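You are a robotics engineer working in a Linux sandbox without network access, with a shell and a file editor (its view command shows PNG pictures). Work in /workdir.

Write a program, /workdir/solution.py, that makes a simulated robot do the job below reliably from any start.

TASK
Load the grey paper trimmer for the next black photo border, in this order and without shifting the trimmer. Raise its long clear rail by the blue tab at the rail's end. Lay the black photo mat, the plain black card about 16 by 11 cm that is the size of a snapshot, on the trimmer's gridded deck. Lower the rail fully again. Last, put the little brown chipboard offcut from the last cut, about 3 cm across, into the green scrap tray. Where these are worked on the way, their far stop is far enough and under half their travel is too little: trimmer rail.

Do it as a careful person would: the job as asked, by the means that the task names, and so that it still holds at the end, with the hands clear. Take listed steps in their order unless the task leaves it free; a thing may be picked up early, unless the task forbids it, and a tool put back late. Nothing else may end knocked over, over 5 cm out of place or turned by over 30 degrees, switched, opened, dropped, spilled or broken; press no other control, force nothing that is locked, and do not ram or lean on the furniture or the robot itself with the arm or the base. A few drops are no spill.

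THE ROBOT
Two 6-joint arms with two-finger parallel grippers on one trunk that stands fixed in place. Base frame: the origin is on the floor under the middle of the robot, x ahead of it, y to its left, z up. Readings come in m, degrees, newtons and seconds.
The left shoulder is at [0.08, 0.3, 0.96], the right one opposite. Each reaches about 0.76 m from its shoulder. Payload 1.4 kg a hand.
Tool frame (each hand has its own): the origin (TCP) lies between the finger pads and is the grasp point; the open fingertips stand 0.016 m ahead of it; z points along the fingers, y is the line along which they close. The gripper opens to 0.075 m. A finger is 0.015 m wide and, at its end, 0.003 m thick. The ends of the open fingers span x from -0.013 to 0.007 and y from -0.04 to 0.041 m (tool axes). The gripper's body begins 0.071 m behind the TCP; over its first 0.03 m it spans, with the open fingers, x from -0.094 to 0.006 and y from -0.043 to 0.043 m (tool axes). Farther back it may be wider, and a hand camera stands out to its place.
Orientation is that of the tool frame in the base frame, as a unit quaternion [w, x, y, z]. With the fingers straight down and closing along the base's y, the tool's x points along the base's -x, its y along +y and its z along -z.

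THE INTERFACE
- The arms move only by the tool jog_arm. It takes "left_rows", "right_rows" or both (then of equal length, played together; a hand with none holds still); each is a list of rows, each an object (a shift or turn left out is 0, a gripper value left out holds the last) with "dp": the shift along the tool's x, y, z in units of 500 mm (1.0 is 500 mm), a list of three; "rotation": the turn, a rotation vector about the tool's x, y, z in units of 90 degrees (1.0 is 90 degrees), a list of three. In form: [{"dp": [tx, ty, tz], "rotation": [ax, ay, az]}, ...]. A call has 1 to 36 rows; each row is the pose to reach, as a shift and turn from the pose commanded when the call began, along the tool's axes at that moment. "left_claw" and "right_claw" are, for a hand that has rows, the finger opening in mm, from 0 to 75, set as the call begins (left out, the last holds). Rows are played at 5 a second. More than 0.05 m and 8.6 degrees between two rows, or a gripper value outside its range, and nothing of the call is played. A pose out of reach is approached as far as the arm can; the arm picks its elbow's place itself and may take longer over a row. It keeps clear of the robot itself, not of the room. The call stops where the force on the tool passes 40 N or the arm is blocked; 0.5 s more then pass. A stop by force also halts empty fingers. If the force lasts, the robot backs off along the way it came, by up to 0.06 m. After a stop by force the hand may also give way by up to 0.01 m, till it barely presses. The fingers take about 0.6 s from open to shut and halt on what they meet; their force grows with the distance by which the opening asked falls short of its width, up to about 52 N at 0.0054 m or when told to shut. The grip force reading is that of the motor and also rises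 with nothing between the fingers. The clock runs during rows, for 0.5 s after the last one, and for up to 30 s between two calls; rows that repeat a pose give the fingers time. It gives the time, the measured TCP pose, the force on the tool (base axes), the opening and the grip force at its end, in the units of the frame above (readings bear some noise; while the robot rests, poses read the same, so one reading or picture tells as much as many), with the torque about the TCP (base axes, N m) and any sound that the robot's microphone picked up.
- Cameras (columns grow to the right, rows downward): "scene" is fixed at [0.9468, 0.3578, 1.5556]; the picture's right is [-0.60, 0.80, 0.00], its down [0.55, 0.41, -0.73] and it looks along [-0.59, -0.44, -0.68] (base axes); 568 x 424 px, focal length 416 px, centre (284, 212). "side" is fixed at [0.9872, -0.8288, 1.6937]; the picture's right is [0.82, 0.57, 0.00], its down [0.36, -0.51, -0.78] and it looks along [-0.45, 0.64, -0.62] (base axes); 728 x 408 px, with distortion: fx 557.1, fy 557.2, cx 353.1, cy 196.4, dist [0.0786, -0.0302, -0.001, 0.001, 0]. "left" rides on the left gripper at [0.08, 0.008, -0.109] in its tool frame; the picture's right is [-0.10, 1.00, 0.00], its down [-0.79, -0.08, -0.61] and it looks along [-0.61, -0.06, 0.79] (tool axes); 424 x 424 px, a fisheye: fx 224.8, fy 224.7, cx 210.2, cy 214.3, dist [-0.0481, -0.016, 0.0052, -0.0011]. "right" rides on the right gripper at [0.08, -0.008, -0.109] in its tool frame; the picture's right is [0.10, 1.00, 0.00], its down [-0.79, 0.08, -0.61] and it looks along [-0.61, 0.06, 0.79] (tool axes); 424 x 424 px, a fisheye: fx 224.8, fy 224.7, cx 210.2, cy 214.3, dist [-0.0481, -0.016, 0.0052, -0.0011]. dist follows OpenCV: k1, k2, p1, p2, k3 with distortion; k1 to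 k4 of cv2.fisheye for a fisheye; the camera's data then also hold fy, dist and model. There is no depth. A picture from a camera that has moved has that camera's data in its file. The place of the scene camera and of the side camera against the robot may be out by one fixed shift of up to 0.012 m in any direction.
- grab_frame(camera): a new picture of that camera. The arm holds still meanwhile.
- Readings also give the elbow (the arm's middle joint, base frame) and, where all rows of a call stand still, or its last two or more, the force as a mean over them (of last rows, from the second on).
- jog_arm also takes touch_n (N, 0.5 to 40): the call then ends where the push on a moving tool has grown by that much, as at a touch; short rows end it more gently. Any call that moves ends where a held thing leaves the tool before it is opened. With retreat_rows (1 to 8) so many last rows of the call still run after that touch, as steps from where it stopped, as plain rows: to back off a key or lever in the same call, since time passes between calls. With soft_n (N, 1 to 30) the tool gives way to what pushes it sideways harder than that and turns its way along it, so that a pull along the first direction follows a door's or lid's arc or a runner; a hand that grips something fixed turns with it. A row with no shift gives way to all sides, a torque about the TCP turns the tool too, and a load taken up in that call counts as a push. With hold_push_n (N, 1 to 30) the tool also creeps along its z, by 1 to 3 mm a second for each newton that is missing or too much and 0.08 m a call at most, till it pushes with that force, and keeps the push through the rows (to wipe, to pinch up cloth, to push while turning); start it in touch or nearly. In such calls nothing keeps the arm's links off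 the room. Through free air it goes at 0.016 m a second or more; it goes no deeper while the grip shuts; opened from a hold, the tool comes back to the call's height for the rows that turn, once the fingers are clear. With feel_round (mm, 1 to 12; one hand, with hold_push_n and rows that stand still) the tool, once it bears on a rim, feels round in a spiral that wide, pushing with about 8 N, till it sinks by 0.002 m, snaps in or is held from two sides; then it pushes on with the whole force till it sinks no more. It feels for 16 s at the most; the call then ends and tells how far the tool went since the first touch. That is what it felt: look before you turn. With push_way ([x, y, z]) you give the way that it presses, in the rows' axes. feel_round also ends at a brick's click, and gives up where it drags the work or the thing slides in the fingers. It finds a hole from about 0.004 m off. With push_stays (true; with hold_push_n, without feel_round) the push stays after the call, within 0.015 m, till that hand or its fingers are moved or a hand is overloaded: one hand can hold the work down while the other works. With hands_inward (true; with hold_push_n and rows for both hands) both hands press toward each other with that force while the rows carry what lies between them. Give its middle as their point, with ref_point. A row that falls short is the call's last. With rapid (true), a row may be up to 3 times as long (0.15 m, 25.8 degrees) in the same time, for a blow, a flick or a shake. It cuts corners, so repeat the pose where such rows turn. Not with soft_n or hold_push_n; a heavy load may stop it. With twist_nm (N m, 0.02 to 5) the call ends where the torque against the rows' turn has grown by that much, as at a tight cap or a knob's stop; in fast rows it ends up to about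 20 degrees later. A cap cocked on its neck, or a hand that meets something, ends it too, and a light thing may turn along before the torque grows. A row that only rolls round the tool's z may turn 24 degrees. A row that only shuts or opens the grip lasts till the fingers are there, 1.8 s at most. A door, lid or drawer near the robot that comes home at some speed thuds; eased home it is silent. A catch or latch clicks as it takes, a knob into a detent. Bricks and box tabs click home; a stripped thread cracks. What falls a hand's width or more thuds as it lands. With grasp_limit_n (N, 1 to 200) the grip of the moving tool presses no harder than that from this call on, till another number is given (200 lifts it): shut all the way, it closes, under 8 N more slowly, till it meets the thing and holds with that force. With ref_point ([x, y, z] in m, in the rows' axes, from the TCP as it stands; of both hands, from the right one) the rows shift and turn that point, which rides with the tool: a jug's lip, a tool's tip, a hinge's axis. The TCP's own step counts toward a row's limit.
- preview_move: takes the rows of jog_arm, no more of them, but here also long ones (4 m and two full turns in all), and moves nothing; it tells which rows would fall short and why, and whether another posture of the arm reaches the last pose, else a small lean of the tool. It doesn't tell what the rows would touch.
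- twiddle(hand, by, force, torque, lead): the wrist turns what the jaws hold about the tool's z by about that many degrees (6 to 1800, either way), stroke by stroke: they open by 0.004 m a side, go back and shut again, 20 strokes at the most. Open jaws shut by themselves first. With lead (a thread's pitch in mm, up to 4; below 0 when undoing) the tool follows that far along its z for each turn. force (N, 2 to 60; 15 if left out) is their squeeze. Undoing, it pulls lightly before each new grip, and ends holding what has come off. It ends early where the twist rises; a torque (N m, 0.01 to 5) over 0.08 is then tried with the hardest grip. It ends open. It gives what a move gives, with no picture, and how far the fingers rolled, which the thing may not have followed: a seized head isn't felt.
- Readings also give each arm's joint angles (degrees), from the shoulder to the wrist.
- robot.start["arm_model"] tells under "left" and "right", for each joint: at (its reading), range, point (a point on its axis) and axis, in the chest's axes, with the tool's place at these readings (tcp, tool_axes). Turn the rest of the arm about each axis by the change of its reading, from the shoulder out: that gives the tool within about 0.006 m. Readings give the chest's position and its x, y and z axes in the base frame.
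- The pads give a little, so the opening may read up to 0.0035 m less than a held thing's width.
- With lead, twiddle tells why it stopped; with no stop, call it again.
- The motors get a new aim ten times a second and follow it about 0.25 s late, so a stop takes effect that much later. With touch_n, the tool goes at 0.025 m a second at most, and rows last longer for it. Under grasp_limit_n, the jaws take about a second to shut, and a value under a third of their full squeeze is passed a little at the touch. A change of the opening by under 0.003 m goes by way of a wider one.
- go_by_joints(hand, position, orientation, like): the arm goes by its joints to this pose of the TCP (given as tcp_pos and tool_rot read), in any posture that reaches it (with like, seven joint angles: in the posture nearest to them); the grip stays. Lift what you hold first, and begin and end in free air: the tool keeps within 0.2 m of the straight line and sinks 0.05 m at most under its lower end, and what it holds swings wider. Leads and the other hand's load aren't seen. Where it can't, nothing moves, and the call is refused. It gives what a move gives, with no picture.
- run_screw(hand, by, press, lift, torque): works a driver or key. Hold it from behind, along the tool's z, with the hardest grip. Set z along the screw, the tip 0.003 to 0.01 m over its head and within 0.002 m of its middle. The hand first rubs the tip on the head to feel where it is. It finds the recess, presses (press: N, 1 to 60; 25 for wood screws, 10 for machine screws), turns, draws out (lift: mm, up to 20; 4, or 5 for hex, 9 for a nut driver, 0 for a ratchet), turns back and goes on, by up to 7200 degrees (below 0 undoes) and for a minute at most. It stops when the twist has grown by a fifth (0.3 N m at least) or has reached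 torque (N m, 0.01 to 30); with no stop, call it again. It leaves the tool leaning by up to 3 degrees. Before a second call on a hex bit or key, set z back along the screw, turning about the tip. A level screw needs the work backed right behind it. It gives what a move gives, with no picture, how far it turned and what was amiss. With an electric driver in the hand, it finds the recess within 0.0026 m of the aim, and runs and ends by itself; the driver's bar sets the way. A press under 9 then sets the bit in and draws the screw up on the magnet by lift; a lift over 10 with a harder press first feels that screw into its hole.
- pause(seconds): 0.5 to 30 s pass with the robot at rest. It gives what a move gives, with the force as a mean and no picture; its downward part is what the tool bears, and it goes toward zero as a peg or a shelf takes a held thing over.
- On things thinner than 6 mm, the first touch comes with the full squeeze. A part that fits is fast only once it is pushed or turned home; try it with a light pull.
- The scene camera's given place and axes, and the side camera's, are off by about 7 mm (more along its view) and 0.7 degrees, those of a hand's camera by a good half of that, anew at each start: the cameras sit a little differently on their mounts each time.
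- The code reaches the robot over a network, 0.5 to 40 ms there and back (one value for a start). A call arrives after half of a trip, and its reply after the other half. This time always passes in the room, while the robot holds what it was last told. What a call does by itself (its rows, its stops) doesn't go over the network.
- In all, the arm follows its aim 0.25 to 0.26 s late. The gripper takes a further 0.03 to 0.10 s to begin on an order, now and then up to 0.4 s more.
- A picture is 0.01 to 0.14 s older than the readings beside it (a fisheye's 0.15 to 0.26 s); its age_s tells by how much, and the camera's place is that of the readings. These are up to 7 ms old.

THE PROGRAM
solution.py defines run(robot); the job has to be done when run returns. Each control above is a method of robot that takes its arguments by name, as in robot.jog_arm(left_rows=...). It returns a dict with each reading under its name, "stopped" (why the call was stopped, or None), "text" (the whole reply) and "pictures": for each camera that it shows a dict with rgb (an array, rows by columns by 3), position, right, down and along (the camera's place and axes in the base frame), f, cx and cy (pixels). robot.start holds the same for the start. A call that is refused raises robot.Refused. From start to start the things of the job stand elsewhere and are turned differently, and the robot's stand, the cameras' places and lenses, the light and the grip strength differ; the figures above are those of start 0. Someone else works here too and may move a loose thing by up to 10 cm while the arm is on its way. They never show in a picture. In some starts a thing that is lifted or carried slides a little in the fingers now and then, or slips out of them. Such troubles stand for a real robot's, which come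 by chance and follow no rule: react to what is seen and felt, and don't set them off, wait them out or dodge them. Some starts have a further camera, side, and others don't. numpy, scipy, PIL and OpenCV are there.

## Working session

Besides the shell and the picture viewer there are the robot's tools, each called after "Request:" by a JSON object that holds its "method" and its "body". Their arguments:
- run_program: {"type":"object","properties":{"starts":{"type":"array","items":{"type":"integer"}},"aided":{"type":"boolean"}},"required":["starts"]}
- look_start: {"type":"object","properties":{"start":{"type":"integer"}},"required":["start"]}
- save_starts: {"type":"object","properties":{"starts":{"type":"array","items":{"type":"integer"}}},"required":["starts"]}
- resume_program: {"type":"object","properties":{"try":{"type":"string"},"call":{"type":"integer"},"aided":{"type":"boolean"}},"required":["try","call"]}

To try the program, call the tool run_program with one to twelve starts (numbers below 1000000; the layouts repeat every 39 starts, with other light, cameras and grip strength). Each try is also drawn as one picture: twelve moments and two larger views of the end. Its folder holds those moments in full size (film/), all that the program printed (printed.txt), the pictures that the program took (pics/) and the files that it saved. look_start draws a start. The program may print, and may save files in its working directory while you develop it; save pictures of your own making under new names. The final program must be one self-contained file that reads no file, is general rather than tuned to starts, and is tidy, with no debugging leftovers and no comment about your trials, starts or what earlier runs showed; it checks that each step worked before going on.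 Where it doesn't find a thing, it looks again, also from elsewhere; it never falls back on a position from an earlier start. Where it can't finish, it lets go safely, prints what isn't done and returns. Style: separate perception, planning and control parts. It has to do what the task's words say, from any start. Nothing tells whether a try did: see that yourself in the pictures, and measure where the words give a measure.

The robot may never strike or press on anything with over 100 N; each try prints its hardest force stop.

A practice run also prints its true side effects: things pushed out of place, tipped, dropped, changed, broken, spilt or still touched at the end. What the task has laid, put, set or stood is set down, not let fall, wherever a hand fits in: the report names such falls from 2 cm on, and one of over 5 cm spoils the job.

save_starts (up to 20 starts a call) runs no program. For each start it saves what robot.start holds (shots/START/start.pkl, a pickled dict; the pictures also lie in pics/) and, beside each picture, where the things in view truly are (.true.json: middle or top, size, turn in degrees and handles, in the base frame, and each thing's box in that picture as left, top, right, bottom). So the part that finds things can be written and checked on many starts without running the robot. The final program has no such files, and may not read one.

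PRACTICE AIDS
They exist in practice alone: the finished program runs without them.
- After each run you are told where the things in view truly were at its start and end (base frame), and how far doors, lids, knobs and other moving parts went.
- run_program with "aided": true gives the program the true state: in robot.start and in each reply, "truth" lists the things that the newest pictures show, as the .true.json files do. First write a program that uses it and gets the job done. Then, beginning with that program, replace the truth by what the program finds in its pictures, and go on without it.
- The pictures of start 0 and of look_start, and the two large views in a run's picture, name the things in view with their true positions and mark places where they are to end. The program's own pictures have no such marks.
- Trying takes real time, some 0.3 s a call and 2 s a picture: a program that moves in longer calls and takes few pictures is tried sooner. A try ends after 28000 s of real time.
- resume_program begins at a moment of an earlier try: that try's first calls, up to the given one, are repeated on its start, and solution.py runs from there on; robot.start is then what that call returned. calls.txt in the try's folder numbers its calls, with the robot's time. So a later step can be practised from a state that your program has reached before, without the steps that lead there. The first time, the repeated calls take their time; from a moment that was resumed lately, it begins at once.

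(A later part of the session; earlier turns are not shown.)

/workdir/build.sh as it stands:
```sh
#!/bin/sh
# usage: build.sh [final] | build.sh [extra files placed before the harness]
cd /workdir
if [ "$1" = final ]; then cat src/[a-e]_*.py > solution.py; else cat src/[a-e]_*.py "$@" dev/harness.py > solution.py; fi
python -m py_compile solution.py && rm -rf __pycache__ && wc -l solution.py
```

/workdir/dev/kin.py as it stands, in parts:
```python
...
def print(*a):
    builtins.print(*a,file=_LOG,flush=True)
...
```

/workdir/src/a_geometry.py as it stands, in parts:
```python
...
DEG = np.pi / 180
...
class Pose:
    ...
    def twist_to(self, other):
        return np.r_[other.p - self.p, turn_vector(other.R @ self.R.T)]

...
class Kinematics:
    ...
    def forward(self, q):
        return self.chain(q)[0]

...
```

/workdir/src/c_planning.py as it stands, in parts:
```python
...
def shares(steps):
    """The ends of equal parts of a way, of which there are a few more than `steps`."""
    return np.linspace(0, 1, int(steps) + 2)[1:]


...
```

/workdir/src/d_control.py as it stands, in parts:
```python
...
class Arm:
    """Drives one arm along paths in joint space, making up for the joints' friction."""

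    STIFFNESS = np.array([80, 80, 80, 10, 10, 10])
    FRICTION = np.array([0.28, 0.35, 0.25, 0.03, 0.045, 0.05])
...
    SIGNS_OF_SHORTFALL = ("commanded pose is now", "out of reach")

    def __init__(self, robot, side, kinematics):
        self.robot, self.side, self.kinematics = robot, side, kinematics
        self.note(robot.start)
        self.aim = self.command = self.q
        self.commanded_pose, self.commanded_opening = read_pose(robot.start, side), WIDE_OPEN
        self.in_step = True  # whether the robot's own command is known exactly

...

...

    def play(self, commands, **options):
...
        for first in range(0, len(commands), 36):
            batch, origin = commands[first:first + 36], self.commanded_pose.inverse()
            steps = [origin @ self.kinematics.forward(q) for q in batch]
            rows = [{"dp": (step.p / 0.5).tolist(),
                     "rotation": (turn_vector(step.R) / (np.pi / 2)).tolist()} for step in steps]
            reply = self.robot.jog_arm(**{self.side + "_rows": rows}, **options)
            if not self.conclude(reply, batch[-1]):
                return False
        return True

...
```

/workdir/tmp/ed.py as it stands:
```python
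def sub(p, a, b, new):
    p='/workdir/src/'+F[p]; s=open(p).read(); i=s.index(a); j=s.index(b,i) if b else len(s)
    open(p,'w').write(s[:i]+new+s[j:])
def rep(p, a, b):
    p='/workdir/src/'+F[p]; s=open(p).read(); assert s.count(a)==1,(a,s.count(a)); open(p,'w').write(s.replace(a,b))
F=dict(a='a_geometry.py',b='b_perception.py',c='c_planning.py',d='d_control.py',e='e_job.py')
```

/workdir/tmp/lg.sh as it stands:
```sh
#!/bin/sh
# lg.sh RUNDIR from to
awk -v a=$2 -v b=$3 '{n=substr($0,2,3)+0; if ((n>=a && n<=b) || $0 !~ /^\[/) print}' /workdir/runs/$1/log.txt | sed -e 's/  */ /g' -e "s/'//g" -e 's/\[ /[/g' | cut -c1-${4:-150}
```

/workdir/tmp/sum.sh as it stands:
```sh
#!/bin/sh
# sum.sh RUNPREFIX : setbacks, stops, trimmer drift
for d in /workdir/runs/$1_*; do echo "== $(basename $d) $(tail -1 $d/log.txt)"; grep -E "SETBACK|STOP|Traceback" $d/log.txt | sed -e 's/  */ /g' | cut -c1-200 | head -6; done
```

```bash
cd /workdir/tmp && python - <<'E'
from ed import *
rep('d','''    SIGNS_OF_SHORTFALL = (''','''    LONGEST_ROW = np.array([0.046, 8 * DEG])
    SIGNS_OF_SHORTFALL = (''')
rep('d','''    def play(self, commands, **options):
        for first''','''    def split_long_steps(self, commands):
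        """The commands, with more between those that lie too far apart for one row."""
        for start, end in zip([self.command, *commands], commands):
            twist = self.kinematics.forward(start).twist_to(self.kinematics.forward(end))
            for share in shares(max(np.linalg.norm(twist.reshape(2, 3), axis=1) / self.LONGEST_ROW)):
                yield start + share * (end - start)

    def play(self, commands, **options):
        commands = list(self.split_long_steps(commands))
        for first''')
rep('d','''            for share in shares(max(np.linalg.norm(twist.reshape(2, 3), axis=1) / self.LONGEST_ROW)):
''','''            shift_and_turn = np.linalg.norm(twist.reshape(2, 3), axis=1)
            for share in shares(max(shift_and_turn / self.LONGEST_ROW)):
''')
E
cd /workdir; awk 'length>100' src/*; grep -n "def log\|def say\|^def " dev/harness.py
cat > tmp/longrow.py <<'E'

_split = Arm.split_long_steps
def _split_logged(self, commands):
    P = [self.kinematics.forward(q) for q in [self.command, *commands]]
    T = np.array([np.linalg.norm(a.twist_to(b).reshape(2, 3), axis=1) for a, b in zip(P, P[1:])])
    if (T > self.LONGEST_ROW).any():
        open("long.txt", "a").write(f"row {(T / self.LONGEST_ROW).max(1).argmax() + 1} of {len(T)}: {T[:,0].max():.4f} m {np.degrees(T[:,1].max()):.1f} deg\n")
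    return _split(self, commands)
Arm.split_long_steps = _split_logged
E
./build.sh tmp/longrow.py
```

```text
7:def log(*a): print(f"[{_S['n']:3d} {_S['t']:5.0f}]", *a, file=_LOG, flush=True)
8:def _where():
28:def _c(self, reply, command):
37:def _a(self, view, names):
44:def _p(self, camera):
51:def _b(self): log("SETBACK", _sys.exc_info()[1]); _back(self)
54:def _i(self, robot): _init(self, robot); _S['worker'] = self
56:def _fmt(r):
64:def _spy(name):
71:def run(robot):
1989 solution.py
```

```bash
cd /workdir; for r in 11700 11864 11988 12029 12114; do echo $r; awk '{printf "%s", ($4=="jog_arm"?"j":$4=="grab_frame"?"g":$4=="pause"?"P":"o"); if (NR%10==0) printf " "}' runs/061_start$r/calls.txt; echo; done
```

```text
11700
ggooggjgjg jgjgjgjgjg jgggjjjgjj jjjjjjgjgg gjgjgjjjgj jjjgjjgjgj jjjjjPjjjj jjjjjgjgjg ggjjjjjjjj jjgjgggjgg gjgjgjgjgj jjjjjPjjjo jgggjgjgjg jgjjjjjjjg ggjjjjjggg j
11864
ggooggjgjg jgjgjgjgjg jgggjjjgjj jjjjjjjgjg ggjgjgjjjg jjjjgjjgjg jjjjjPjjjj jjjjgjgjgg gjjjjjjjjj jjjgjgggjg ggjgjgjgjg jgjgPjjjgg gjgjgjgjgj jjjjjjgggj jjjjgggj
11988
ggooggjgjg jgjgjgjgjg jgggjjjgjj jjjjjjgjgg gjgjgjjjgg gjjjjgjjjg jgjjjPjjjj jjgjgggjgj jjgjgjjjjP jjjjjjjjgj gjgggjjjjj jjjjjgjggg jjgggjgjgj gjgjjjjjjj gggjjjjjgg gj
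12029
ggooggjgjg jgjgjgjgjg jgggjjjgjj jjjjjjjgjg ggjgjgjjjg jjjjgjjgjg jjjjjjPjjj jjjjjgjgjg ggjjjjjjjj jjjgjgggjg ggjgjgjgjg jjjjjjjggg jgggjjjjjg ggj
12114
ggooggjgjg jgjgjgjgjg jgggjjjgjj jjjjjjjgjg ggjgjgjjjg jjjjgjjgjg jjjjjjPjjj jjjjjgjgjg ggjjjjjjjj jjgjgggjgg gjgjgjgjgj jjjjjjgggj jjjjgggj
```

Request:
{"method": "run_program", "body": {"starts": [11905,11700,11864,11988,12114], "aided": true}}

```text
start 11905: the program ran to its end; ended at 365 s after 143 calls; force stops 0; side effects: none; picture: runs/062_start11905/film.png
truly, at the start (base frame, m): trimmer rail middle [0.595, -0.002, 0.774], turned to -0.0 degrees (shut 0.0, open 100.0); black photo mat middle [0.417, 0.233, 0.762], its own corners [[0.323, 0.254, 0.76], [0.432, 0.137, 0.76], [0.512, 0.212, 0.76], [0.403, 0.329, 0.76]], 100% lying open; trimmer deck top [0.563, 0.045, 0.771], turned -45.0 degrees; chipboard offcut middle [0.457, 0.356, 0.761], turned -125.0 degrees; green scrap tray middle [0.557, 0.451, 0.775], turned 46.0 degrees; beach snapshot middle [0.283, 0.396, 0.762], its own corners [[0.192, 0.407, 0.76], [0.307, 0.308, 0.76], [0.374, 0.385, 0.76], [0.259, 0.484, 0.761]], 100% lying open; swing-out ruler middle [0.496, 0.133, 0.768], turned to 0.0 degrees (shut 0.0, open 90.0); hills snapshot middle [0.428, 0.498, 0.762], its own corners [[0.339, 0.521, 0.76], [0.441, 0.408, 0.76], [0.516, 0.476, 0.76], [0.415, 0.589, 0.76]], 100% lying open; paper trimmer middle [0.563, 0.051, 0.77], turned -45.0 degrees; rubber brayer middle [0.388, 0.637, 0.772], turned -42.0 degrees; width stop middle [0.689, 0.152, 0.779], slid to 0.0 (shut 0.0, open 0.09); fern card middle [0.72, 0.366, 0.763], its own corners [[0.671, 0.327, 0.76], [0.744, 0.307, 0.763], [0.77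, 0.406, 0.762], [0.697, 0.425, 0.76]], 100% lying open; journal card middle [0.513, 0.633, 0.761], its own corners [[0.45, 0.621, 0.76], [0.506, 0.57, 0.76], [0.575, 0.645, 0.76], [0.519, 0.696, 0.76]], 100% lying open; narrow black mat middle [0.597, 0.619, 0.761], its own corners [[0.515, 0.552, 0.76], [0.536, 0.532, 0.76], [0.68, 0.686, 0.76], [0.659, 0.705, 0.76]], 100% lying open; rubber roller middle [0.438, 0.693, 0.776], turned to -0.1 degrees (shut 0.0, open 360.0); black feather die-cut middle [0.793, 0.369, 0.763], turned -25.0 degrees
truly, at the end (base frame, m): trimmer rail middle [0.596, -0.002, 0.774], turned to 0.1 degrees (shut 0.0, open 100.0); black photo mat middle [0.564, 0.042, 0.772], its own corners [[0.578, 0.138, 0.773], [0.469, 0.02, 0.769], [0.55, -0.054, 0.77], [0.659, 0.063, 0.774]], 100% lying open; trimmer deck top [0.564, 0.044, 0.771], turned -45.0 degrees; chipboard offcut middle [0.556, 0.46, 0.765], turned -93.0 degrees; green scrap tray middle [0.557, 0.451, 0.775], turned 46.0 degrees; rubber brayer middle [0.388, 0.637, 0.772], turned -42.0 degrees; beach snapshot middle [0.283, 0.396, 0.762], its own corners [[0.192, 0.407, 0.76], [0.307, 0.308, 0.76], [0.374, 0.385, 0.76], [0.259, 0.484, 0.761]], 100% lying open; hills snapshot middle [0.428, 0.498, 0.762], its own corners [[0.339, 0.521, 0.76], [0.441, 0.408, 0.76], [0.516, 0.476, 0.76], [0.415, 0.589, 0.76]], 100% lying open; rubber roller middle [0.438, 0.693, 0.776], turned to -0.1 degrees (shut 0.0, open 360.0)
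truly, parts that move: trimmer rail turns from 0 (shut) to 100 (open) degrees: -0 at the start, -0 to 99.3 on the way, 0.1 at the end; swing-out ruler turns from 0 (shut) to 90 (open) degrees: 0 at the start, 0 to 0 on the way, 0 at the end; width stop slides from 0 (shut) to 90 (open) mm: 0 at the start, 0 to 0 on the way, 0 at the end; rubber roller turns from 0 (shut) to 360 (open) degrees: -0.1 at the start, -0.1 to -0.1 on the way, -0.1 at the end

start 11700: the program ran to its end; ended at 318 s after 127 calls; force stops 0; side effects: none; picture: runs/062_start11700/film.png
truly, at the start (base frame, m): trimmer rail middle [0.595, -0.143, 0.774], turned to -0.0 degrees (shut 0.0, open 100.0); black photo mat middle [0.417, 0.092, 0.762], its own corners [[0.323, 0.113, 0.76], [0.432, -0.004, 0.76], [0.512, 0.071, 0.76], [0.403, 0.188, 0.76]], 100% lying open; trimmer deck top [0.563, -0.097, 0.771], turned -45.0 degrees; chipboard offcut middle [0.488, 0.142, 0.761], turned -38.0 degrees; green scrap tray middle [0.563, 0.191, 0.775], turned -51.0 degrees; hills snapshot middle [0.428, 0.357, 0.762], its own corners [[0.339, 0.379, 0.76], [0.441, 0.267, 0.76], [0.516, 0.335, 0.76], [0.415, 0.448, 0.76]], 100% lying open; beach snapshot middle [0.283, 0.255, 0.762], its own corners [[0.192, 0.266, 0.76], [0.307, 0.166, 0.76], [0.374, 0.243, 0.76], [0.259, 0.343, 0.761]], 100% lying open; rubber brayer middle [0.388, 0.495, 0.772], turned -42.0 degrees; journal card middle [0.513, 0.491, 0.761], its own corners [[0.45, 0.479, 0.76], [0.506, 0.428, 0.76], [0.575, 0.504, 0.76], [0.519, 0.555, 0.76]], 100% lying open; rubber roller middle [0.438, 0.552, 0.776], turned to -0.1 degrees (shut 0.0, open 360.0); paper trimmer middle [0.563, -0.091, 0.77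], turned -45.0 degrees; narrow black mat middle [0.597, 0.477, 0.761], its own corners [[0.515, 0.41, 0.76], [0.536, 0.391, 0.76], [0.68, 0.544, 0.76], [0.659, 0.564, 0.76]], 100% lying open; swing-out ruler middle [0.496, -0.008, 0.768], turned to 0.0 degrees (shut 0.0, open 90.0); fern card middle [0.72, 0.225, 0.763], its own corners [[0.671, 0.185, 0.76], [0.744, 0.166, 0.763], [0.77, 0.264, 0.762], [0.697, 0.284, 0.76]], 100% lying open; cream card blank middle [0.569, 0.654, 0.762], its own corners [[0.557, 0.564, 0.76], [0.658, 0.672, 0.76], [0.581, 0.744, 0.76], [0.48, 0.636, 0.76]], 100% lying open; black feather die-cut middle [0.793, 0.228, 0.763], turned -25.0 degrees
truly, at the end (base frame, m): trimmer rail middle [0.596, -0.143, 0.774], turned to 0.1 degrees (shut 0.0, open 100.0); black photo mat middle [0.558, -0.103, 0.772], its own corners [[0.568, -0.007, 0.773], [0.464, -0.128, 0.769], [0.548, -0.2, 0.77], [0.652, -0.078, 0.773]], 100% lying open; trimmer deck top [0.564, -0.097, 0.771], turned -45.0 degrees; chipboard offcut middle [0.56, 0.189, 0.765], turned -27.0 degrees; green scrap tray middle [0.563, 0.191, 0.775], turned -51.0 degrees; rubber brayer middle [0.388, 0.495, 0.772], turned -42.0 degrees; rubber roller middle [0.438, 0.552, 0.776], turned to -0.1 degrees (shut 0.0, open 360.0); hills snapshot middle [0.428, 0.357, 0.762], its own corners [[0.339, 0.379, 0.76], [0.441, 0.267, 0.76], [0.516, 0.335, 0.76], [0.415, 0.448, 0.76]], 100% lying open; journal card middle [0.513, 0.491, 0.761], its own corners [[0.45, 0.479, 0.76], [0.506, 0.428, 0.76], [0.575, 0.504, 0.76], [0.519, 0.555, 0.76]], 100% lying open; beach snapshot middle [0.283, 0.255, 0.762], its own corners [[0.192, 0.266, 0.76], [0.307, 0.166, 0.76], [0.374, 0.243,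 0.76], [0.259, 0.343, 0.761]], 100% lying open
truly, parts that move: trimmer rail turns from 0 (shut) to 100 (open) degrees: -0 at the start, -0 to 99.4 on the way, 0.1 at the end; rubber roller turns from 0 (shut) to 360 (open) degrees: -0.1 at the start, -0.1 to -0.1 on the way, -0.1 at the end; swing-out ruler turns from 0 (shut) to 90 (open) degrees: 0 at the start, 0 to 0 on the way, 0 at the end; width stop slides from 0 (shut) to 90 (open) mm: 0 at the start, 0 to 0 on the way, 0 at the end

start 11864: the program ran to its end; ended at 339 s after 134 calls; force stops 0; side effects: none; picture: runs/062_start11864/film.png
truly, at the start (base frame, m): trimmer rail middle [0.631, -0.037, 0.774], turned to -0.0 degrees (shut 0.0, open 100.0); black photo mat middle [0.453, 0.198, 0.762], its own corners [[0.358, 0.219, 0.76], [0.467, 0.102, 0.76], [0.547, 0.177, 0.76], [0.438, 0.294, 0.76]], 100% lying open; trimmer deck top [0.599, 0.009, 0.771], turned -45.0 degrees; chipboard offcut middle [0.616, 0.282, 0.761], turned -5.0 degrees; green scrap tray middle [0.556, 0.346, 0.775], turned 39.0 degrees; beach snapshot middle [0.318, 0.361, 0.762], its own corners [[0.227, 0.372, 0.76], [0.342, 0.272, 0.76], [0.409, 0.349, 0.76], [0.294, 0.449, 0.761]], 100% lying open; hills snapshot middle [0.463, 0.463, 0.762], its own corners [[0.375, 0.485, 0.76], [0.476, 0.373, 0.76], [0.552, 0.441, 0.76], [0.45, 0.554, 0.76]], 100% lying open; swing-out ruler middle [0.532, 0.098, 0.768], turned to 0.0 degrees (shut 0.0, open 90.0); rubber brayer middle [0.424, 0.601, 0.772], turned -42.0 degrees; journal card middle [0.548, 0.598, 0.761], its own corners [[0.486, 0.585, 0.76], [0.542, 0.534, 0.76], [0.61, 0.61, 0.76], [0.554, 0.661, 0.76]], 100% lying open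; paper trimmer middle [0.598, 0.015, 0.77], turned -45.0 degrees; rubber roller middle [0.474, 0.658, 0.776], turned to -0.1 degrees (shut 0.0, open 360.0); fern card middle [0.756, 0.331, 0.763], its own corners [[0.706, 0.291, 0.76], [0.779, 0.272, 0.763], [0.805, 0.37, 0.762], [0.732, 0.39, 0.76]], 100% lying open; narrow black mat middle [0.633, 0.583, 0.761], its own corners [[0.551, 0.516, 0.76], [0.572, 0.497, 0.76], [0.715, 0.65, 0.76], [0.694, 0.67, 0.76]], 100% lying open; width stop middle [0.725, 0.117, 0.779], slid to 0.0 (shut 0.0, open 0.09)
truly, at the end (base frame, m): trimmer rail middle [0.631, -0.037, 0.774], turned to 0.1 degrees (shut 0.0, open 100.0); black photo mat middle [0.602, 0.003, 0.772], its own corners [[0.62, 0.098, 0.774], [0.506, -0.013, 0.769], [0.583, -0.092, 0.77], [0.697, 0.02, 0.773]], 100% lying open; trimmer deck top [0.6, 0.009, 0.771], turned -45.0 degrees; chipboard offcut middle [0.556, 0.349, 0.765], turned 3.0 degrees; green scrap tray middle [0.556, 0.346, 0.775], turned 39.0 degrees; rubber brayer middle [0.424, 0.601, 0.772], turned -42.0 degrees; beach snapshot middle [0.318, 0.361, 0.762], its own corners [[0.227, 0.372, 0.76], [0.342, 0.272, 0.76], [0.409, 0.349, 0.76], [0.294, 0.449, 0.761]], 100% lying open; hills snapshot middle [0.463, 0.463, 0.762], its own corners [[0.375, 0.485, 0.76], [0.476, 0.373, 0.76], [0.552, 0.441, 0.76], [0.45, 0.554, 0.76]], 100% lying open; rubber roller middle [0.474, 0.658, 0.776], turned to -0.1 degrees (shut 0.0, open 360.0)
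truly, parts that move: trimmer rail turns from 0 (shut) to 100 (open) degrees: -0 at the start, -0 to 99.1 on the way, 0.1 at the end; swing-out ruler turns from 0 (shut) to 90 (open) degrees: 0 at the start, 0 to 0 on the way, 0 at the end; rubber roller turns from 0 (shut) to 360 (open) degrees: -0.1 at the start, -0.1 to -0.1 on the way, -0.1 at the end; width stop slides from 0 (shut) to 90 (open) mm: 0 at the start, 0 to 0 on the way, 0 at the end

start 11988: the program ran to its end; ended at 341 s after 129 calls; force stops 0; side effects: none; picture: runs/062_start11988/film.png
truly, at the start (base frame, m): trimmer rail middle [0.472, 0.42, 0.774], turned to -0.0 degrees (shut 0.0, open 100.0); black photo mat middle [0.18, 0.46, 0.762], its own corners [[0.098, 0.408, 0.76], [0.258, 0.402, 0.76], [0.262, 0.512, 0.76], [0.102, 0.518, 0.76]], 100% lying open; trimmer deck top [0.417, 0.43, 0.771], turned 0.0 degrees; chipboard offcut middle [0.034, 0.555, 0.761], turned -35.0 degrees; green scrap tray middle [0.182, 0.654, 0.775], turned 174.0 degrees; fern card middle [0.3, 0.768, 0.763], its own corners [[0.293, 0.705, 0.76], [0.359, 0.743, 0.763], [0.308, 0.831, 0.762], [0.242, 0.793, 0.76]], 100% lying open; hills snapshot middle [0.0, 0.655, 0.762], its own corners [[-0.078, 0.608, 0.76], [0.073, 0.6, 0.76], [0.078, 0.702, 0.76], [-0.073, 0.71, 0.76]], 100% lying open; swing-out ruler middle [0.307, 0.445, 0.768], turned to 0.0 degrees (shut 0.0, open 90.0); width stop middle [0.43, 0.595, 0.779], slid to 0.0 (shut 0.0, open 0.09); black feather die-cut middle [0.35, 0.822, 0.763], turned 20.0 degrees; beach snapshot middle [-0.03, 0.48, 0.762], its own corners [[-0.102, 0.424, 0.76], [0.049, 0.434, 0.76], [0.042, 0.536, 0.76], [-0.109, 0.526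, 0.761]], 100% lying open; narrow black mat middle [0.035, 0.86, 0.761], its own corners [[0.024, 0.755, 0.76], [0.053, 0.756, 0.76], [0.046, 0.965, 0.76], [0.017, 0.964, 0.76]], 100% lying open; journal card middle [-0.035, 0.81, 0.761], its own corners [[-0.071, 0.757, 0.76], [0.005, 0.761, 0.76], [0.0, 0.863, 0.76], [-0.076, 0.859, 0.76]], 100% lying open; black compass die-cut middle [0.367, 0.852, 0.763], turned -3.0 degrees; black wheel die-cut middle [0.354, 0.885, 0.763], turned 0.0 degrees; paper trimmer middle [0.412, 0.434, 0.77], turned 0.0 degrees
truly, at the end (base frame, m): trimmer rail middle [0.473, 0.42, 0.774], turned to 0.1 degrees (shut 0.0, open 100.0); black photo mat middle [0.412, 0.358, 0.77], its own corners [[0.489, 0.417, 0.771], [0.329, 0.408, 0.771], [0.335, 0.298, 0.768], [0.495, 0.307, 0.768]], 100% lying open; trimmer deck top [0.418, 0.43, 0.771], turned 0.0 degrees; chipboard offcut middle [0.182, 0.654, 0.765], turned -60.0 degrees; green scrap tray middle [0.182, 0.654, 0.775], turned 174.0 degrees; swing-out ruler middle [0.308, 0.444, 0.768], turned to 0.0 degrees (shut 0.0, open 90.0); width stop middle [0.43, 0.595, 0.779], slid to 0.0 (shut 0.0, open 0.09); paper trimmer middle [0.413, 0.434, 0.77], turned 0.0 degrees; fern card middle [0.3, 0.768, 0.763], its own corners [[0.293, 0.705, 0.76], [0.359, 0.743, 0.763], [0.308, 0.831, 0.762], [0.242, 0.793, 0.76]], 100% lying open
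truly, parts that move: trimmer rail turns from 0 (shut) to 100 (open) degrees: -0 at the start, -0 to 99.4 on the way, 0.1 at the end; swing-out ruler turns from 0 (shut) to 90 (open) degrees: 0 at the start, 0 to 0 on the way, 0 at the end; width stop slides from 0 (shut) to 90 (open) mm: 0 at the start, 0 to 0 on the way, 0 at the end; rubber roller turns from 0 (shut) to 360 (open) degrees: -0.1 at the start, -0.1 to -0.1 on the way, -0.1 at the end

start 12114: the program ran to its end; ended at 326 s after 128 calls; force stops 0; side effects: none; picture: runs/062_start12114/film.png
truly, at the start (base frame, m): trimmer rail middle [0.56, -0.037, 0.774], turned to -0.0 degrees (shut 0.0, open 100.0); black photo mat middle [0.382, 0.198, 0.762], its own corners [[0.287, 0.219, 0.76], [0.396, 0.102, 0.76], [0.477, 0.177, 0.76], [0.368, 0.294, 0.76]], 100% lying open; trimmer deck top [0.528, 0.009, 0.771], turned -45.0 degrees; chipboard offcut middle [0.511, 0.208, 0.761], turned 1.0 degrees; green scrap tray middle [0.575, 0.397, 0.775], turned -143.0 degrees; hills snapshot middle [0.392, 0.463, 0.762], its own corners [[0.304, 0.485, 0.76], [0.405, 0.373, 0.76], [0.481, 0.441, 0.76], [0.38, 0.554, 0.76]], 100% lying open; beach snapshot middle [0.247, 0.361, 0.762], its own corners [[0.157, 0.372, 0.76], [0.271, 0.272, 0.76], [0.338, 0.349, 0.76], [0.224, 0.449, 0.761]], 100% lying open; swing-out ruler middle [0.461, 0.098, 0.768], turned to 0.0 degrees (shut 0.0, open 90.0); rubber brayer middle [0.353, 0.601, 0.772], turned -42.0 degrees; fern card middle [0.685, 0.331, 0.763], its own corners [[0.635, 0.291, 0.76], [0.708, 0.272, 0.763], [0.735, 0.37, 0.762], [0.662, 0.39, 0.76]], 100% lying open; journal card middle [0.477, 0.598, 0.761], its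 own corners [[0.415, 0.585, 0.76], [0.471, 0.534, 0.76], [0.54, 0.61, 0.76], [0.483, 0.661, 0.76]], 100% lying open; width stop middle [0.654, 0.117, 0.779], slid to 0.0 (shut 0.0, open 0.09); paper trimmer middle [0.528, 0.015, 0.77], turned -45.0 degrees; narrow black mat middle [0.562, 0.583, 0.761], its own corners [[0.48, 0.516, 0.76], [0.501, 0.497, 0.76], [0.644, 0.65, 0.76], [0.623, 0.67, 0.76]], 100% lying open; rubber roller middle [0.403, 0.658, 0.776], turned to -0.1 degrees (shut 0.0, open 360.0); black compass die-cut middle [0.791, 0.343, 0.763], turned -48.0 degrees
truly, at the end (base frame, m): trimmer rail middle [0.56, -0.037, 0.774], turned to 0.1 degrees (shut 0.0, open 100.0); black photo mat middle [0.53, 0.008, 0.772], its own corners [[0.541, 0.104, 0.773], [0.436, -0.016, 0.769], [0.518, -0.088, 0.77], [0.624, 0.032, 0.774]], 100% lying open; trimmer deck top [0.528, 0.009, 0.771], turned -45.0 degrees; chipboard offcut middle [0.569, 0.395, 0.765], turned 21.0 degrees; green scrap tray middle [0.575, 0.397, 0.775], turned -143.0 degrees; rubber brayer middle [0.353, 0.601, 0.772], turned -42.0 degrees; hills snapshot middle [0.392, 0.463, 0.762], its own corners [[0.304, 0.485, 0.76], [0.405, 0.373, 0.76], [0.481, 0.441, 0.76], [0.38, 0.554, 0.76]], 100% lying open; beach snapshot middle [0.247, 0.361, 0.762], its own corners [[0.157, 0.372, 0.76], [0.271, 0.272, 0.76], [0.338, 0.349, 0.76], [0.224, 0.449, 0.761]], 100% lying open; rubber roller middle [0.403, 0.658, 0.776], turned to -0.1 degrees (shut 0.0, open 360.0); journal card middle [0.477, 0.598, 0.761], its own corners [[0.415, 0.585, 0.76], [0.471, 0.534, 0.76], [0.54, 0.61, 0.76], [0.483, 0.661, 0.76]], 100% lying open
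truly, parts that move: trimmer rail turns from 0 (shut) to 100 (open) degrees: -0 at the start, -0 to 99.2 on the way, 0.1 at the end; swing-out ruler turns from 0 (shut) to 90 (open) degrees: 0 at the start, 0 to 0 on the way, 0 at the end; width stop slides from 0 (shut) to 90 (open) mm: 0 at the start, 0 to 0 on the way, 0 at the end; rubber roller turns from 0 (shut) to 360 (open) degrees: -0.1 at the start, -0.1 to -0.1 on the way, -0.1 at the end
```

```bash
cd /workdir; grep . runs/062_*/long.txt; tmp/sum.sh 062 2>&1 | cut -c1-200; tmp/lg.sh 062_start11905 100 128 140 | grep -v absorb
```

```text
runs/062_start11864/long.txt:row 7 of 25: 0.0477 m 6.2 deg
runs/062_start11905/long.txt:row 7 of 24: 0.0466 m 6.2 deg
runs/062_start11905/long.txt:row 17 of 23: 0.0505 m 5.6 deg
runs/062_start11905/long.txt:row 17 of 23: 0.0496 m 5.0 deg
runs/062_start12114/long.txt:row 7 of 22: 0.0469 m 6.2 deg
== 062_start11700 [127   318] END cpu 63
== 062_start11864 [134   339] END cpu 60
== 062_start11905 [143   365] END cpu 73
[109 290] SETBACK the offcut has been moved
== 062_start11988 [129   340] END cpu 87
== 062_start12114 [128   326] END cpu 61
[101 267] find_tray => True 0.7s
[101 267] find_offcut_in_tray => False 0.1s
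[102 272] pick_offcut>locate_offcut>look_at>travel l tip [-320.3 115.2 76.5] miss [1. -0.3 -0.7] F [7.2, 0.3, -0.3] w 74.3 0.1 
[103 272] offcut_candidates => ((0.083, P[-296.6 145.8] 105), (0.024, P[-283.2 74.4] 165)) 1.2s
[104 276] offcut>inspect_for_offcut>look_at>travel l tip [-304. 129.2 65. ] miss [0.1 -0.4 0.6] F [-1.5, -0.7, 1.0] w 74.3 0.1 
[105 276] offcut_candidates => ((0.094, P[-296.2 145.4] 102)) 0.6s
[106 281] offcut>inspect_for_offcut>look_at>travel l tip [-310.5 135.1 64.5] miss [0.3 -1.2 -0.1] F [-4.6, 0.5, -1.3] w 74.3 0.0 
[107 281] offcut_candidates => ((0.099, P[-295.5 146.1] 102)) 1.3s
[107 281] plan_pick => (1.080, [-0.2 0.8 1.4 1. 1.5 0.8], G90) 2.9s
[108 290] cut>pick_offcut>hover_over_offcut>travel l tip [-294.7 145.1 47.7] miss [-0. -0.8 -0.2] F [-4.9, -0.1, -0.4] w 74.3 0.1 
[109 290] TRUE chipboard offcut {centre: [0.457, 0.278, 0.761], yaw: -110.0, tilt: 0}
[109 290] offcut_candidates => ((0.019, P[-288.4 151.8] 96)) 0.9s
[109 290] SETBACK the offcut has been moved
[111 295] _b>back_off l tip [-294.7 144.5 86.1] miss [0.6 -1.2 -1.6] F [1.0, 0.7, -1.5] w 74.3 0.1 
[112 297] _b>back_off l tip [-294.3 143.8 115.5] miss [0.8 -1.1 -0.5] F [0.9, 0.0, -2.0] w 74.3 0.0 
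[113 300] locate_tray>look_at>travel l tip [-313.7 249.6 96.8] miss [-0. -1.8 -0.6] F [-6.5, -2.3, -0.8] w 74.3 0.1 
[116 300] find_tray => True 1.0s
[116 300] find_offcut_in_tray => False 0.1s
[117 305] pick_offcut>locate_offcut>look_at>travel l tip [-318.5 118.1 75.7] miss [0.8 -1.1 -1.6] F [3.2, 1.0, -0.9] w 74.3 0.1 
[118 305] offcut_candidates => ((0.063, P[-241.1 90.2] 115), (0.028, P[-263.7 73.3] 175)) 1.4s
[119 308] offcut>inspect_for_offcut>look_at>travel l tip [-252.8 76.6 63.7] miss [0.2 -0.7 -0.7] F [-4.3, 0.5, -0.3] w 74.3 0.1 
[120 308] offcut_candidates => ((0.083, P[-240.5 89.4] 114)) 0.9s
[121 314] offcut>inspect_for_offcut>look_at>travel l tip [-258.2 82.7 64.3] miss [-1. -1.1 -0.4] F [-4.8, 0.3, 0.1] w 74.3 0.0 
[122 314] offcut_candidates => ((0.085, P[-240.1 89.8] 114)) 1.8s
[122 314] plan_pick => (1.080, [0.2 0.6 1.7 0.9 1.5 -1.7], G90) 2.8s
[123 323] cut>pick_offcut>hover_over_offcut>travel l tip [-238.6 89.4 47.4] miss [1.8 -1. -0.7] F [-2.0, 0.5, 0.7] w 74.3 0.1 
[124 323] offcut_candidates => ((0.100, P[-240.2 89. ] 114)) 1.0s
[125 326] bin_offcut>pick_offcut>grip l tip [-239.5 88.9 47.5] miss [1. -1.4 -0.6] F [-3.7, 1.1, 1.1] w 26.5 0.1 
[126 328] bin_offcut>pick_offcut>approach>trace l tip [-240.3 88.1 18.4] miss [0.3 -1.8 -0.8] F [-0.4, 0.9, 1.5] w 26.5 0.0 
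[127 330] bin_offcut>pick_offcut>approach>trace l tip [-239.8 88.2 0.3] miss [-0.4 -1.3 -0.3] F [-0.7, -0.3, 1.8] w 26.5 0.0 
[128 332] bin_offcut>pick_offcut>trace l tip [-239.6 88.1 -0.2] miss [-0.1 -1.6 -0.9] F [-1.6, 0.7, 4.8] w 26.5 0.1 
```

```bash
cd /workdir; ./build.sh final; python -c "print([39*(400+3*i)+l for i,l in enumerate([3,4,5,7,9,13,14,16,18,19,20,22])])"
```

```text
1904 solution.py
[15603, 15721, 15839, 15958, 16077, 16198, 16316, 16435, 16554, 16672, 16790, 16909]
```

Request:
{"method": "run_program", "body": {"starts": [15603,15721,15839,15958,16077,16198,16316,16435,16554,16672,16790,16909]}}

```text
start 15603: the program ran to its end; ended at 355 s after 143 calls; force stops 0; side effects: none; picture: runs/063_start15603/film.png
truly, at the start (base frame, m): trimmer rail middle [0.56, -0.037, 0.774], turned to -0.0 degrees (shut 0.0, open 100.0); black photo mat middle [0.382, 0.198, 0.762], its own corners [[0.287, 0.219, 0.76], [0.396, 0.102, 0.76], [0.477, 0.177, 0.76], [0.368, 0.294, 0.76]], 100% lying open; trimmer deck top [0.528, 0.009, 0.771], turned -45.0 degrees; chipboard offcut middle [0.5, 0.254, 0.761], turned -124.0 degrees; green scrap tray middle [0.491, 0.357, 0.775], turned 39.0 degrees; beach snapshot middle [0.247, 0.361, 0.762], its own corners [[0.157, 0.372, 0.76], [0.271, 0.272, 0.76], [0.338, 0.349, 0.76], [0.224, 0.449, 0.761]], 100% lying open; hills snapshot middle [0.392, 0.463, 0.762], its own corners [[0.304, 0.485, 0.76], [0.405, 0.373, 0.76], [0.481, 0.441, 0.76], [0.38, 0.554, 0.76]], 100% lying open; swing-out ruler middle [0.461, 0.098, 0.768], turned to 0.0 degrees (shut 0.0, open 90.0); rubber brayer middle [0.353, 0.601, 0.772], turned -42.0 degrees; fern card middle [0.685, 0.331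, 0.763], its own corners [[0.635, 0.291, 0.76], [0.708, 0.272, 0.763], [0.735, 0.37, 0.762], [0.662, 0.39, 0.76]], 100% lying open; journal card middle [0.477, 0.598, 0.761], its own corners [[0.415, 0.585, 0.76], [0.471, 0.534, 0.76], [0.54, 0.61, 0.76], [0.483, 0.661, 0.76]], 100% lying open; width stop middle [0.654, 0.117, 0.779], slid to 0.0 (shut 0.0, open 0.09); paper trimmer middle [0.528, 0.015, 0.77], turned -45.0 degrees; narrow black mat middle [0.562, 0.583, 0.761], its own corners [[0.48, 0.516, 0.76], [0.501, 0.497, 0.76], [0.644, 0.65, 0.76], [0.623, 0.67, 0.76]], 100% lying open; rubber roller middle [0.403, 0.658, 0.776], turned to -0.1 degrees (shut 0.0, open 360.0); black compass die-cut middle [0.791, 0.343, 0.763], turned -48.0 degrees
truly, at the end (base frame, m): trimmer rail middle [0.56, -0.037, 0.774], turned to 0.1 degrees (shut 0.0, open 100.0); black photo mat middle [0.526, 0.011, 0.772], its own corners [[0.534, 0.108, 0.773], [0.433, -0.016, 0.77], [0.518, -0.085, 0.77], [0.619, 0.039, 0.774]], 100% lying open; trimmer deck top [0.528, 0.009, 0.771], turned -45.0 degrees; chipboard offcut middle [0.489, 0.363, 0.765], turned -104.0 degrees; green scrap tray middle [0.491, 0.357, 0.775], turned 39.0 degrees; rubber brayer middle [0.353, 0.601, 0.772], turned -42.0 degrees; hills snapshot middle [0.392, 0.463, 0.762], its own corners [[0.304, 0.485, 0.76], [0.405, 0.373, 0.76], [0.481, 0.441, 0.76], [0.38, 0.554, 0.76]], 100% lying open; beach snapshot middle [0.247, 0.361, 0.762], its own corners [[0.157, 0.372, 0.76], [0.271, 0.272, 0.76], [0.338, 0.349, 0.76], [0.224, 0.449, 0.761]], 100% lying open; rubber roller middle [0.403, 0.658, 0.776], turned to -0.1 degrees (shut 0.0, open 360.0); journal card middle [0.477, 0.598, 0.761],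 its own corners [[0.415, 0.585, 0.76], [0.471, 0.534, 0.76], [0.54, 0.61, 0.76], [0.483, 0.661, 0.76]], 100% lying open
truly, parts that move: trimmer rail turns from 0 (shut) to 100 (open) degrees: -0 at the start, -0 to 99.3 on the way, 0.1 at the end; swing-out ruler turns from 0 (shut) to 90 (open) degrees: 0 at the start, 0 to 0 on the way, 0 at the end; width stop slides from 0 (shut) to 90 (open) mm: 0 at the start, 0 to 0 on the way, 0 at the end; rubber roller turns from 0 (shut) to 360 (open) degrees: -0.1 at the start, -0.1 to -0.1 on the way, -0.1 at the end

start 15721: the program ran to its end; ended at 328 s after 127 calls; force stops 0; side effects: none; picture: runs/063_start15721/film.png
truly, at the start (base frame, m): trimmer rail middle [0.56, -0.108, 0.774], turned to -0.0 degrees (shut 0.0, open 100.0); black photo mat middle [0.382, 0.127, 0.762], its own corners [[0.287, 0.148, 0.76], [0.396, 0.031, 0.76], [0.477, 0.106, 0.76], [0.368, 0.223, 0.76]], 100% lying open; trimmer deck top [0.528, -0.061, 0.771], turned -45.0 degrees; chipboard offcut middle [0.482, 0.194, 0.761], turned -113.0 degrees; green scrap tray middle [0.57, 0.344, 0.775], turned 164.0 degrees; hills snapshot middle [0.392, 0.392, 0.762], its own corners [[0.304, 0.415, 0.76], [0.405, 0.302, 0.76], [0.481, 0.37, 0.76], [0.38, 0.483, 0.76]], 100% lying open; beach snapshot middle [0.247, 0.29, 0.762], its own corners [[0.157, 0.301, 0.76], [0.271, 0.202, 0.76], [0.338, 0.279, 0.76], [0.224, 0.378, 0.761]], 100% lying open; rubber brayer middle [0.353, 0.531, 0.772], turned -42.0 degrees; journal card middle [0.477, 0.527, 0.761], its own corners [[0.415, 0.515, 0.76], [0.471, 0.464, 0.76], [0.54, 0.539, 0.76], [0.483, 0.59, 0.76]], 100% lying open; narrow black mat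 middle [0.562, 0.513, 0.761], its own corners [[0.48, 0.446, 0.76], [0.501, 0.426, 0.76], [0.644, 0.579, 0.76], [0.623, 0.599, 0.76]], 100% lying open; paper trimmer middle [0.528, -0.055, 0.77], turned -45.0 degrees; rubber roller middle [0.403, 0.587, 0.776], turned to -0.1 degrees (shut 0.0, open 360.0); swing-out ruler middle [0.461, 0.027, 0.768], turned to 0.0 degrees (shut 0.0, open 90.0); fern card middle [0.685, 0.26, 0.763], its own corners [[0.635, 0.221, 0.76], [0.708, 0.201, 0.763], [0.735, 0.3, 0.762], [0.662, 0.319, 0.76]], 100% lying open; width stop middle [0.654, 0.046, 0.779], slid to 0.0 (shut 0.0, open 0.09); black feather die-cut middle [0.758, 0.263, 0.763], turned -25.0 degrees
truly, at the end (base frame, m): trimmer rail middle [0.56, -0.108, 0.774], turned to 0.2 degrees (shut 0.0, open 100.0); black photo mat middle [0.529, -0.063, 0.772], its own corners [[0.544, 0.033, 0.773], [0.435, -0.084, 0.769], [0.515, -0.159, 0.77], [0.624, -0.043, 0.774]], 100% lying open; trimmer deck top [0.528, -0.062, 0.771], turned -45.0 degrees; chipboard offcut middle [0.567, 0.344, 0.765], turned -94.0 degrees; green scrap tray middle [0.57, 0.344, 0.775], turned 164.0 degrees; rubber brayer middle [0.353, 0.531, 0.772], turned -42.0 degrees; rubber roller middle [0.403, 0.587, 0.776], turned to -0.1 degrees (shut 0.0, open 360.0); hills snapshot middle [0.392, 0.392, 0.762], its own corners [[0.304, 0.415, 0.76], [0.405, 0.302, 0.76], [0.481, 0.37, 0.76], [0.38, 0.483, 0.76]], 100% lying open; journal card middle [0.477, 0.527, 0.761], its own corners [[0.415, 0.515, 0.76], [0.471, 0.464, 0.76], [0.54, 0.539, 0.76], [0.483, 0.59, 0.76]], 100% lying open; beach snapshot middle [0.247, 0.29, 0.762], its own corners [[0.157, 0.301, 0.76], [0.271, 0.202, 0.76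], [0.338, 0.279, 0.76], [0.224, 0.378, 0.761]], 100% lying open
truly, parts that move: trimmer rail turns from 0 (shut) to 100 (open) degrees: -0 at the start, -0 to 99 on the way, 0.2 at the end; rubber roller turns from 0 (shut) to 360 (open) degrees: -0.1 at the start, -0.1 to -0.1 on the way, -0.1 at the end; swing-out ruler turns from 0 (shut) to 90 (open) degrees: 0 at the start, 0 to 0 on the way, 0 at the end; width stop slides from 0 (shut) to 90 (open) mm: 0 at the start, 0 to 0 on the way, 0 at the end

start 15839: the program ran to its end; ended at 335 s after 131 calls; force stops 0; side effects: none; picture: runs/063_start15839/film.png
truly, at the start (base frame, m): trimmer rail middle [0.56, -0.037, 0.774], turned to -0.0 degrees (shut 0.0, open 100.0); black photo mat middle [0.382, 0.198, 0.762], its own corners [[0.287, 0.219, 0.76], [0.396, 0.102, 0.76], [0.477, 0.177, 0.76], [0.368, 0.294, 0.76]], 100% lying open; trimmer deck top [0.528, 0.009, 0.771], turned -45.0 degrees; chipboard offcut middle [0.562, 0.254, 0.761], turned 161.0 degrees; green scrap tray middle [0.502, 0.358, 0.775], turned 41.0 degrees; beach snapshot middle [0.247, 0.361, 0.762], its own corners [[0.157, 0.372, 0.76], [0.271, 0.272, 0.76], [0.338, 0.349, 0.76], [0.224, 0.449, 0.761]], 100% lying open; hills snapshot middle [0.392, 0.463, 0.762], its own corners [[0.304, 0.485, 0.76], [0.405, 0.373, 0.76], [0.481, 0.441, 0.76], [0.38, 0.554, 0.76]], 100% lying open; swing-out ruler middle [0.461, 0.098, 0.768], turned to 0.0 degrees (shut 0.0, open 90.0); rubber brayer middle [0.353, 0.601, 0.772], turned -42.0 degrees; fern card middle [0.685, 0.331, 0.763], its own corners [[0.635, 0.291, 0.76], [0.708, 0.272, 0.763], [0.735, 0.37, 0.762], [0.662, 0.39, 0.76]],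 100% lying open; journal card middle [0.477, 0.598, 0.761], its own corners [[0.415, 0.585, 0.76], [0.471, 0.534, 0.76], [0.54, 0.61, 0.76], [0.483, 0.661, 0.76]], 100% lying open; width stop middle [0.654, 0.117, 0.779], slid to 0.0 (shut 0.0, open 0.09); paper trimmer middle [0.528, 0.015, 0.77], turned -45.0 degrees; narrow black mat middle [0.562, 0.583, 0.761], its own corners [[0.48, 0.516, 0.76], [0.501, 0.497, 0.76], [0.644, 0.65, 0.76], [0.623, 0.67, 0.76]], 100% lying open; rubber roller middle [0.403, 0.658, 0.776], turned to -0.1 degrees (shut 0.0, open 360.0); black feather die-cut middle [0.758, 0.334, 0.763], turned -25.0 degrees
truly, at the end (base frame, m): trimmer rail middle [0.56, -0.037, 0.774], turned to 0.1 degrees (shut 0.0, open 100.0); black photo mat middle [0.526, 0.01, 0.772], its own corners [[0.536, 0.106, 0.774], [0.433, -0.016, 0.772], [0.517, -0.087, 0.77], [0.62, 0.036, 0.774]], 100% lying open; trimmer deck top [0.528, 0.009, 0.771], turned -45.0 degrees; chipboard offcut middle [0.501, 0.36, 0.765], turned 173.0 degrees; green scrap tray middle [0.502, 0.358, 0.775], turned 41.0 degrees; rubber brayer middle [0.353, 0.601, 0.772], turned -42.0 degrees; hills snapshot middle [0.392, 0.463, 0.762], its own corners [[0.304, 0.485, 0.76], [0.405, 0.373, 0.76], [0.481, 0.441, 0.76], [0.38, 0.554, 0.76]], 100% lying open; beach snapshot middle [0.247, 0.361, 0.762], its own corners [[0.157, 0.372, 0.76], [0.271, 0.272, 0.76], [0.338, 0.349, 0.76], [0.224, 0.449, 0.761]], 100% lying open; rubber roller middle [0.403, 0.658, 0.776], turned to -0.1 degrees (shut 0.0, open 360.0); journal card middle [0.477, 0.598, 0.761], its own corners [[0.415, 0.585, 0.76], [0.471, 0.534, 0.76], [0.54, 0.61, 0.76], [0.483, 0.661, 0.76]], 100% lying open
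truly, parts that move: trimmer rail turns from 0 (shut) to 100 (open) degrees: -0 at the start, -0 to 99 on the way, 0.1 at the end; swing-out ruler turns from 0 (shut) to 90 (open) degrees: 0 at the start, 0 to 0 on the way, 0 at the end; width stop slides from 0 (shut) to 90 (open) mm: 0 at the start, 0 to 0 on the way, 0 at the end; rubber roller turns from 0 (shut) to 360 (open) degrees: -0.1 at the start, -0.1 to -0.1 on the way, -0.1 at the end

start 15958: the program ran to its end; ended at 328 s after 132 calls; force stops 0; side effects: none; picture: runs/063_start15958/film.png
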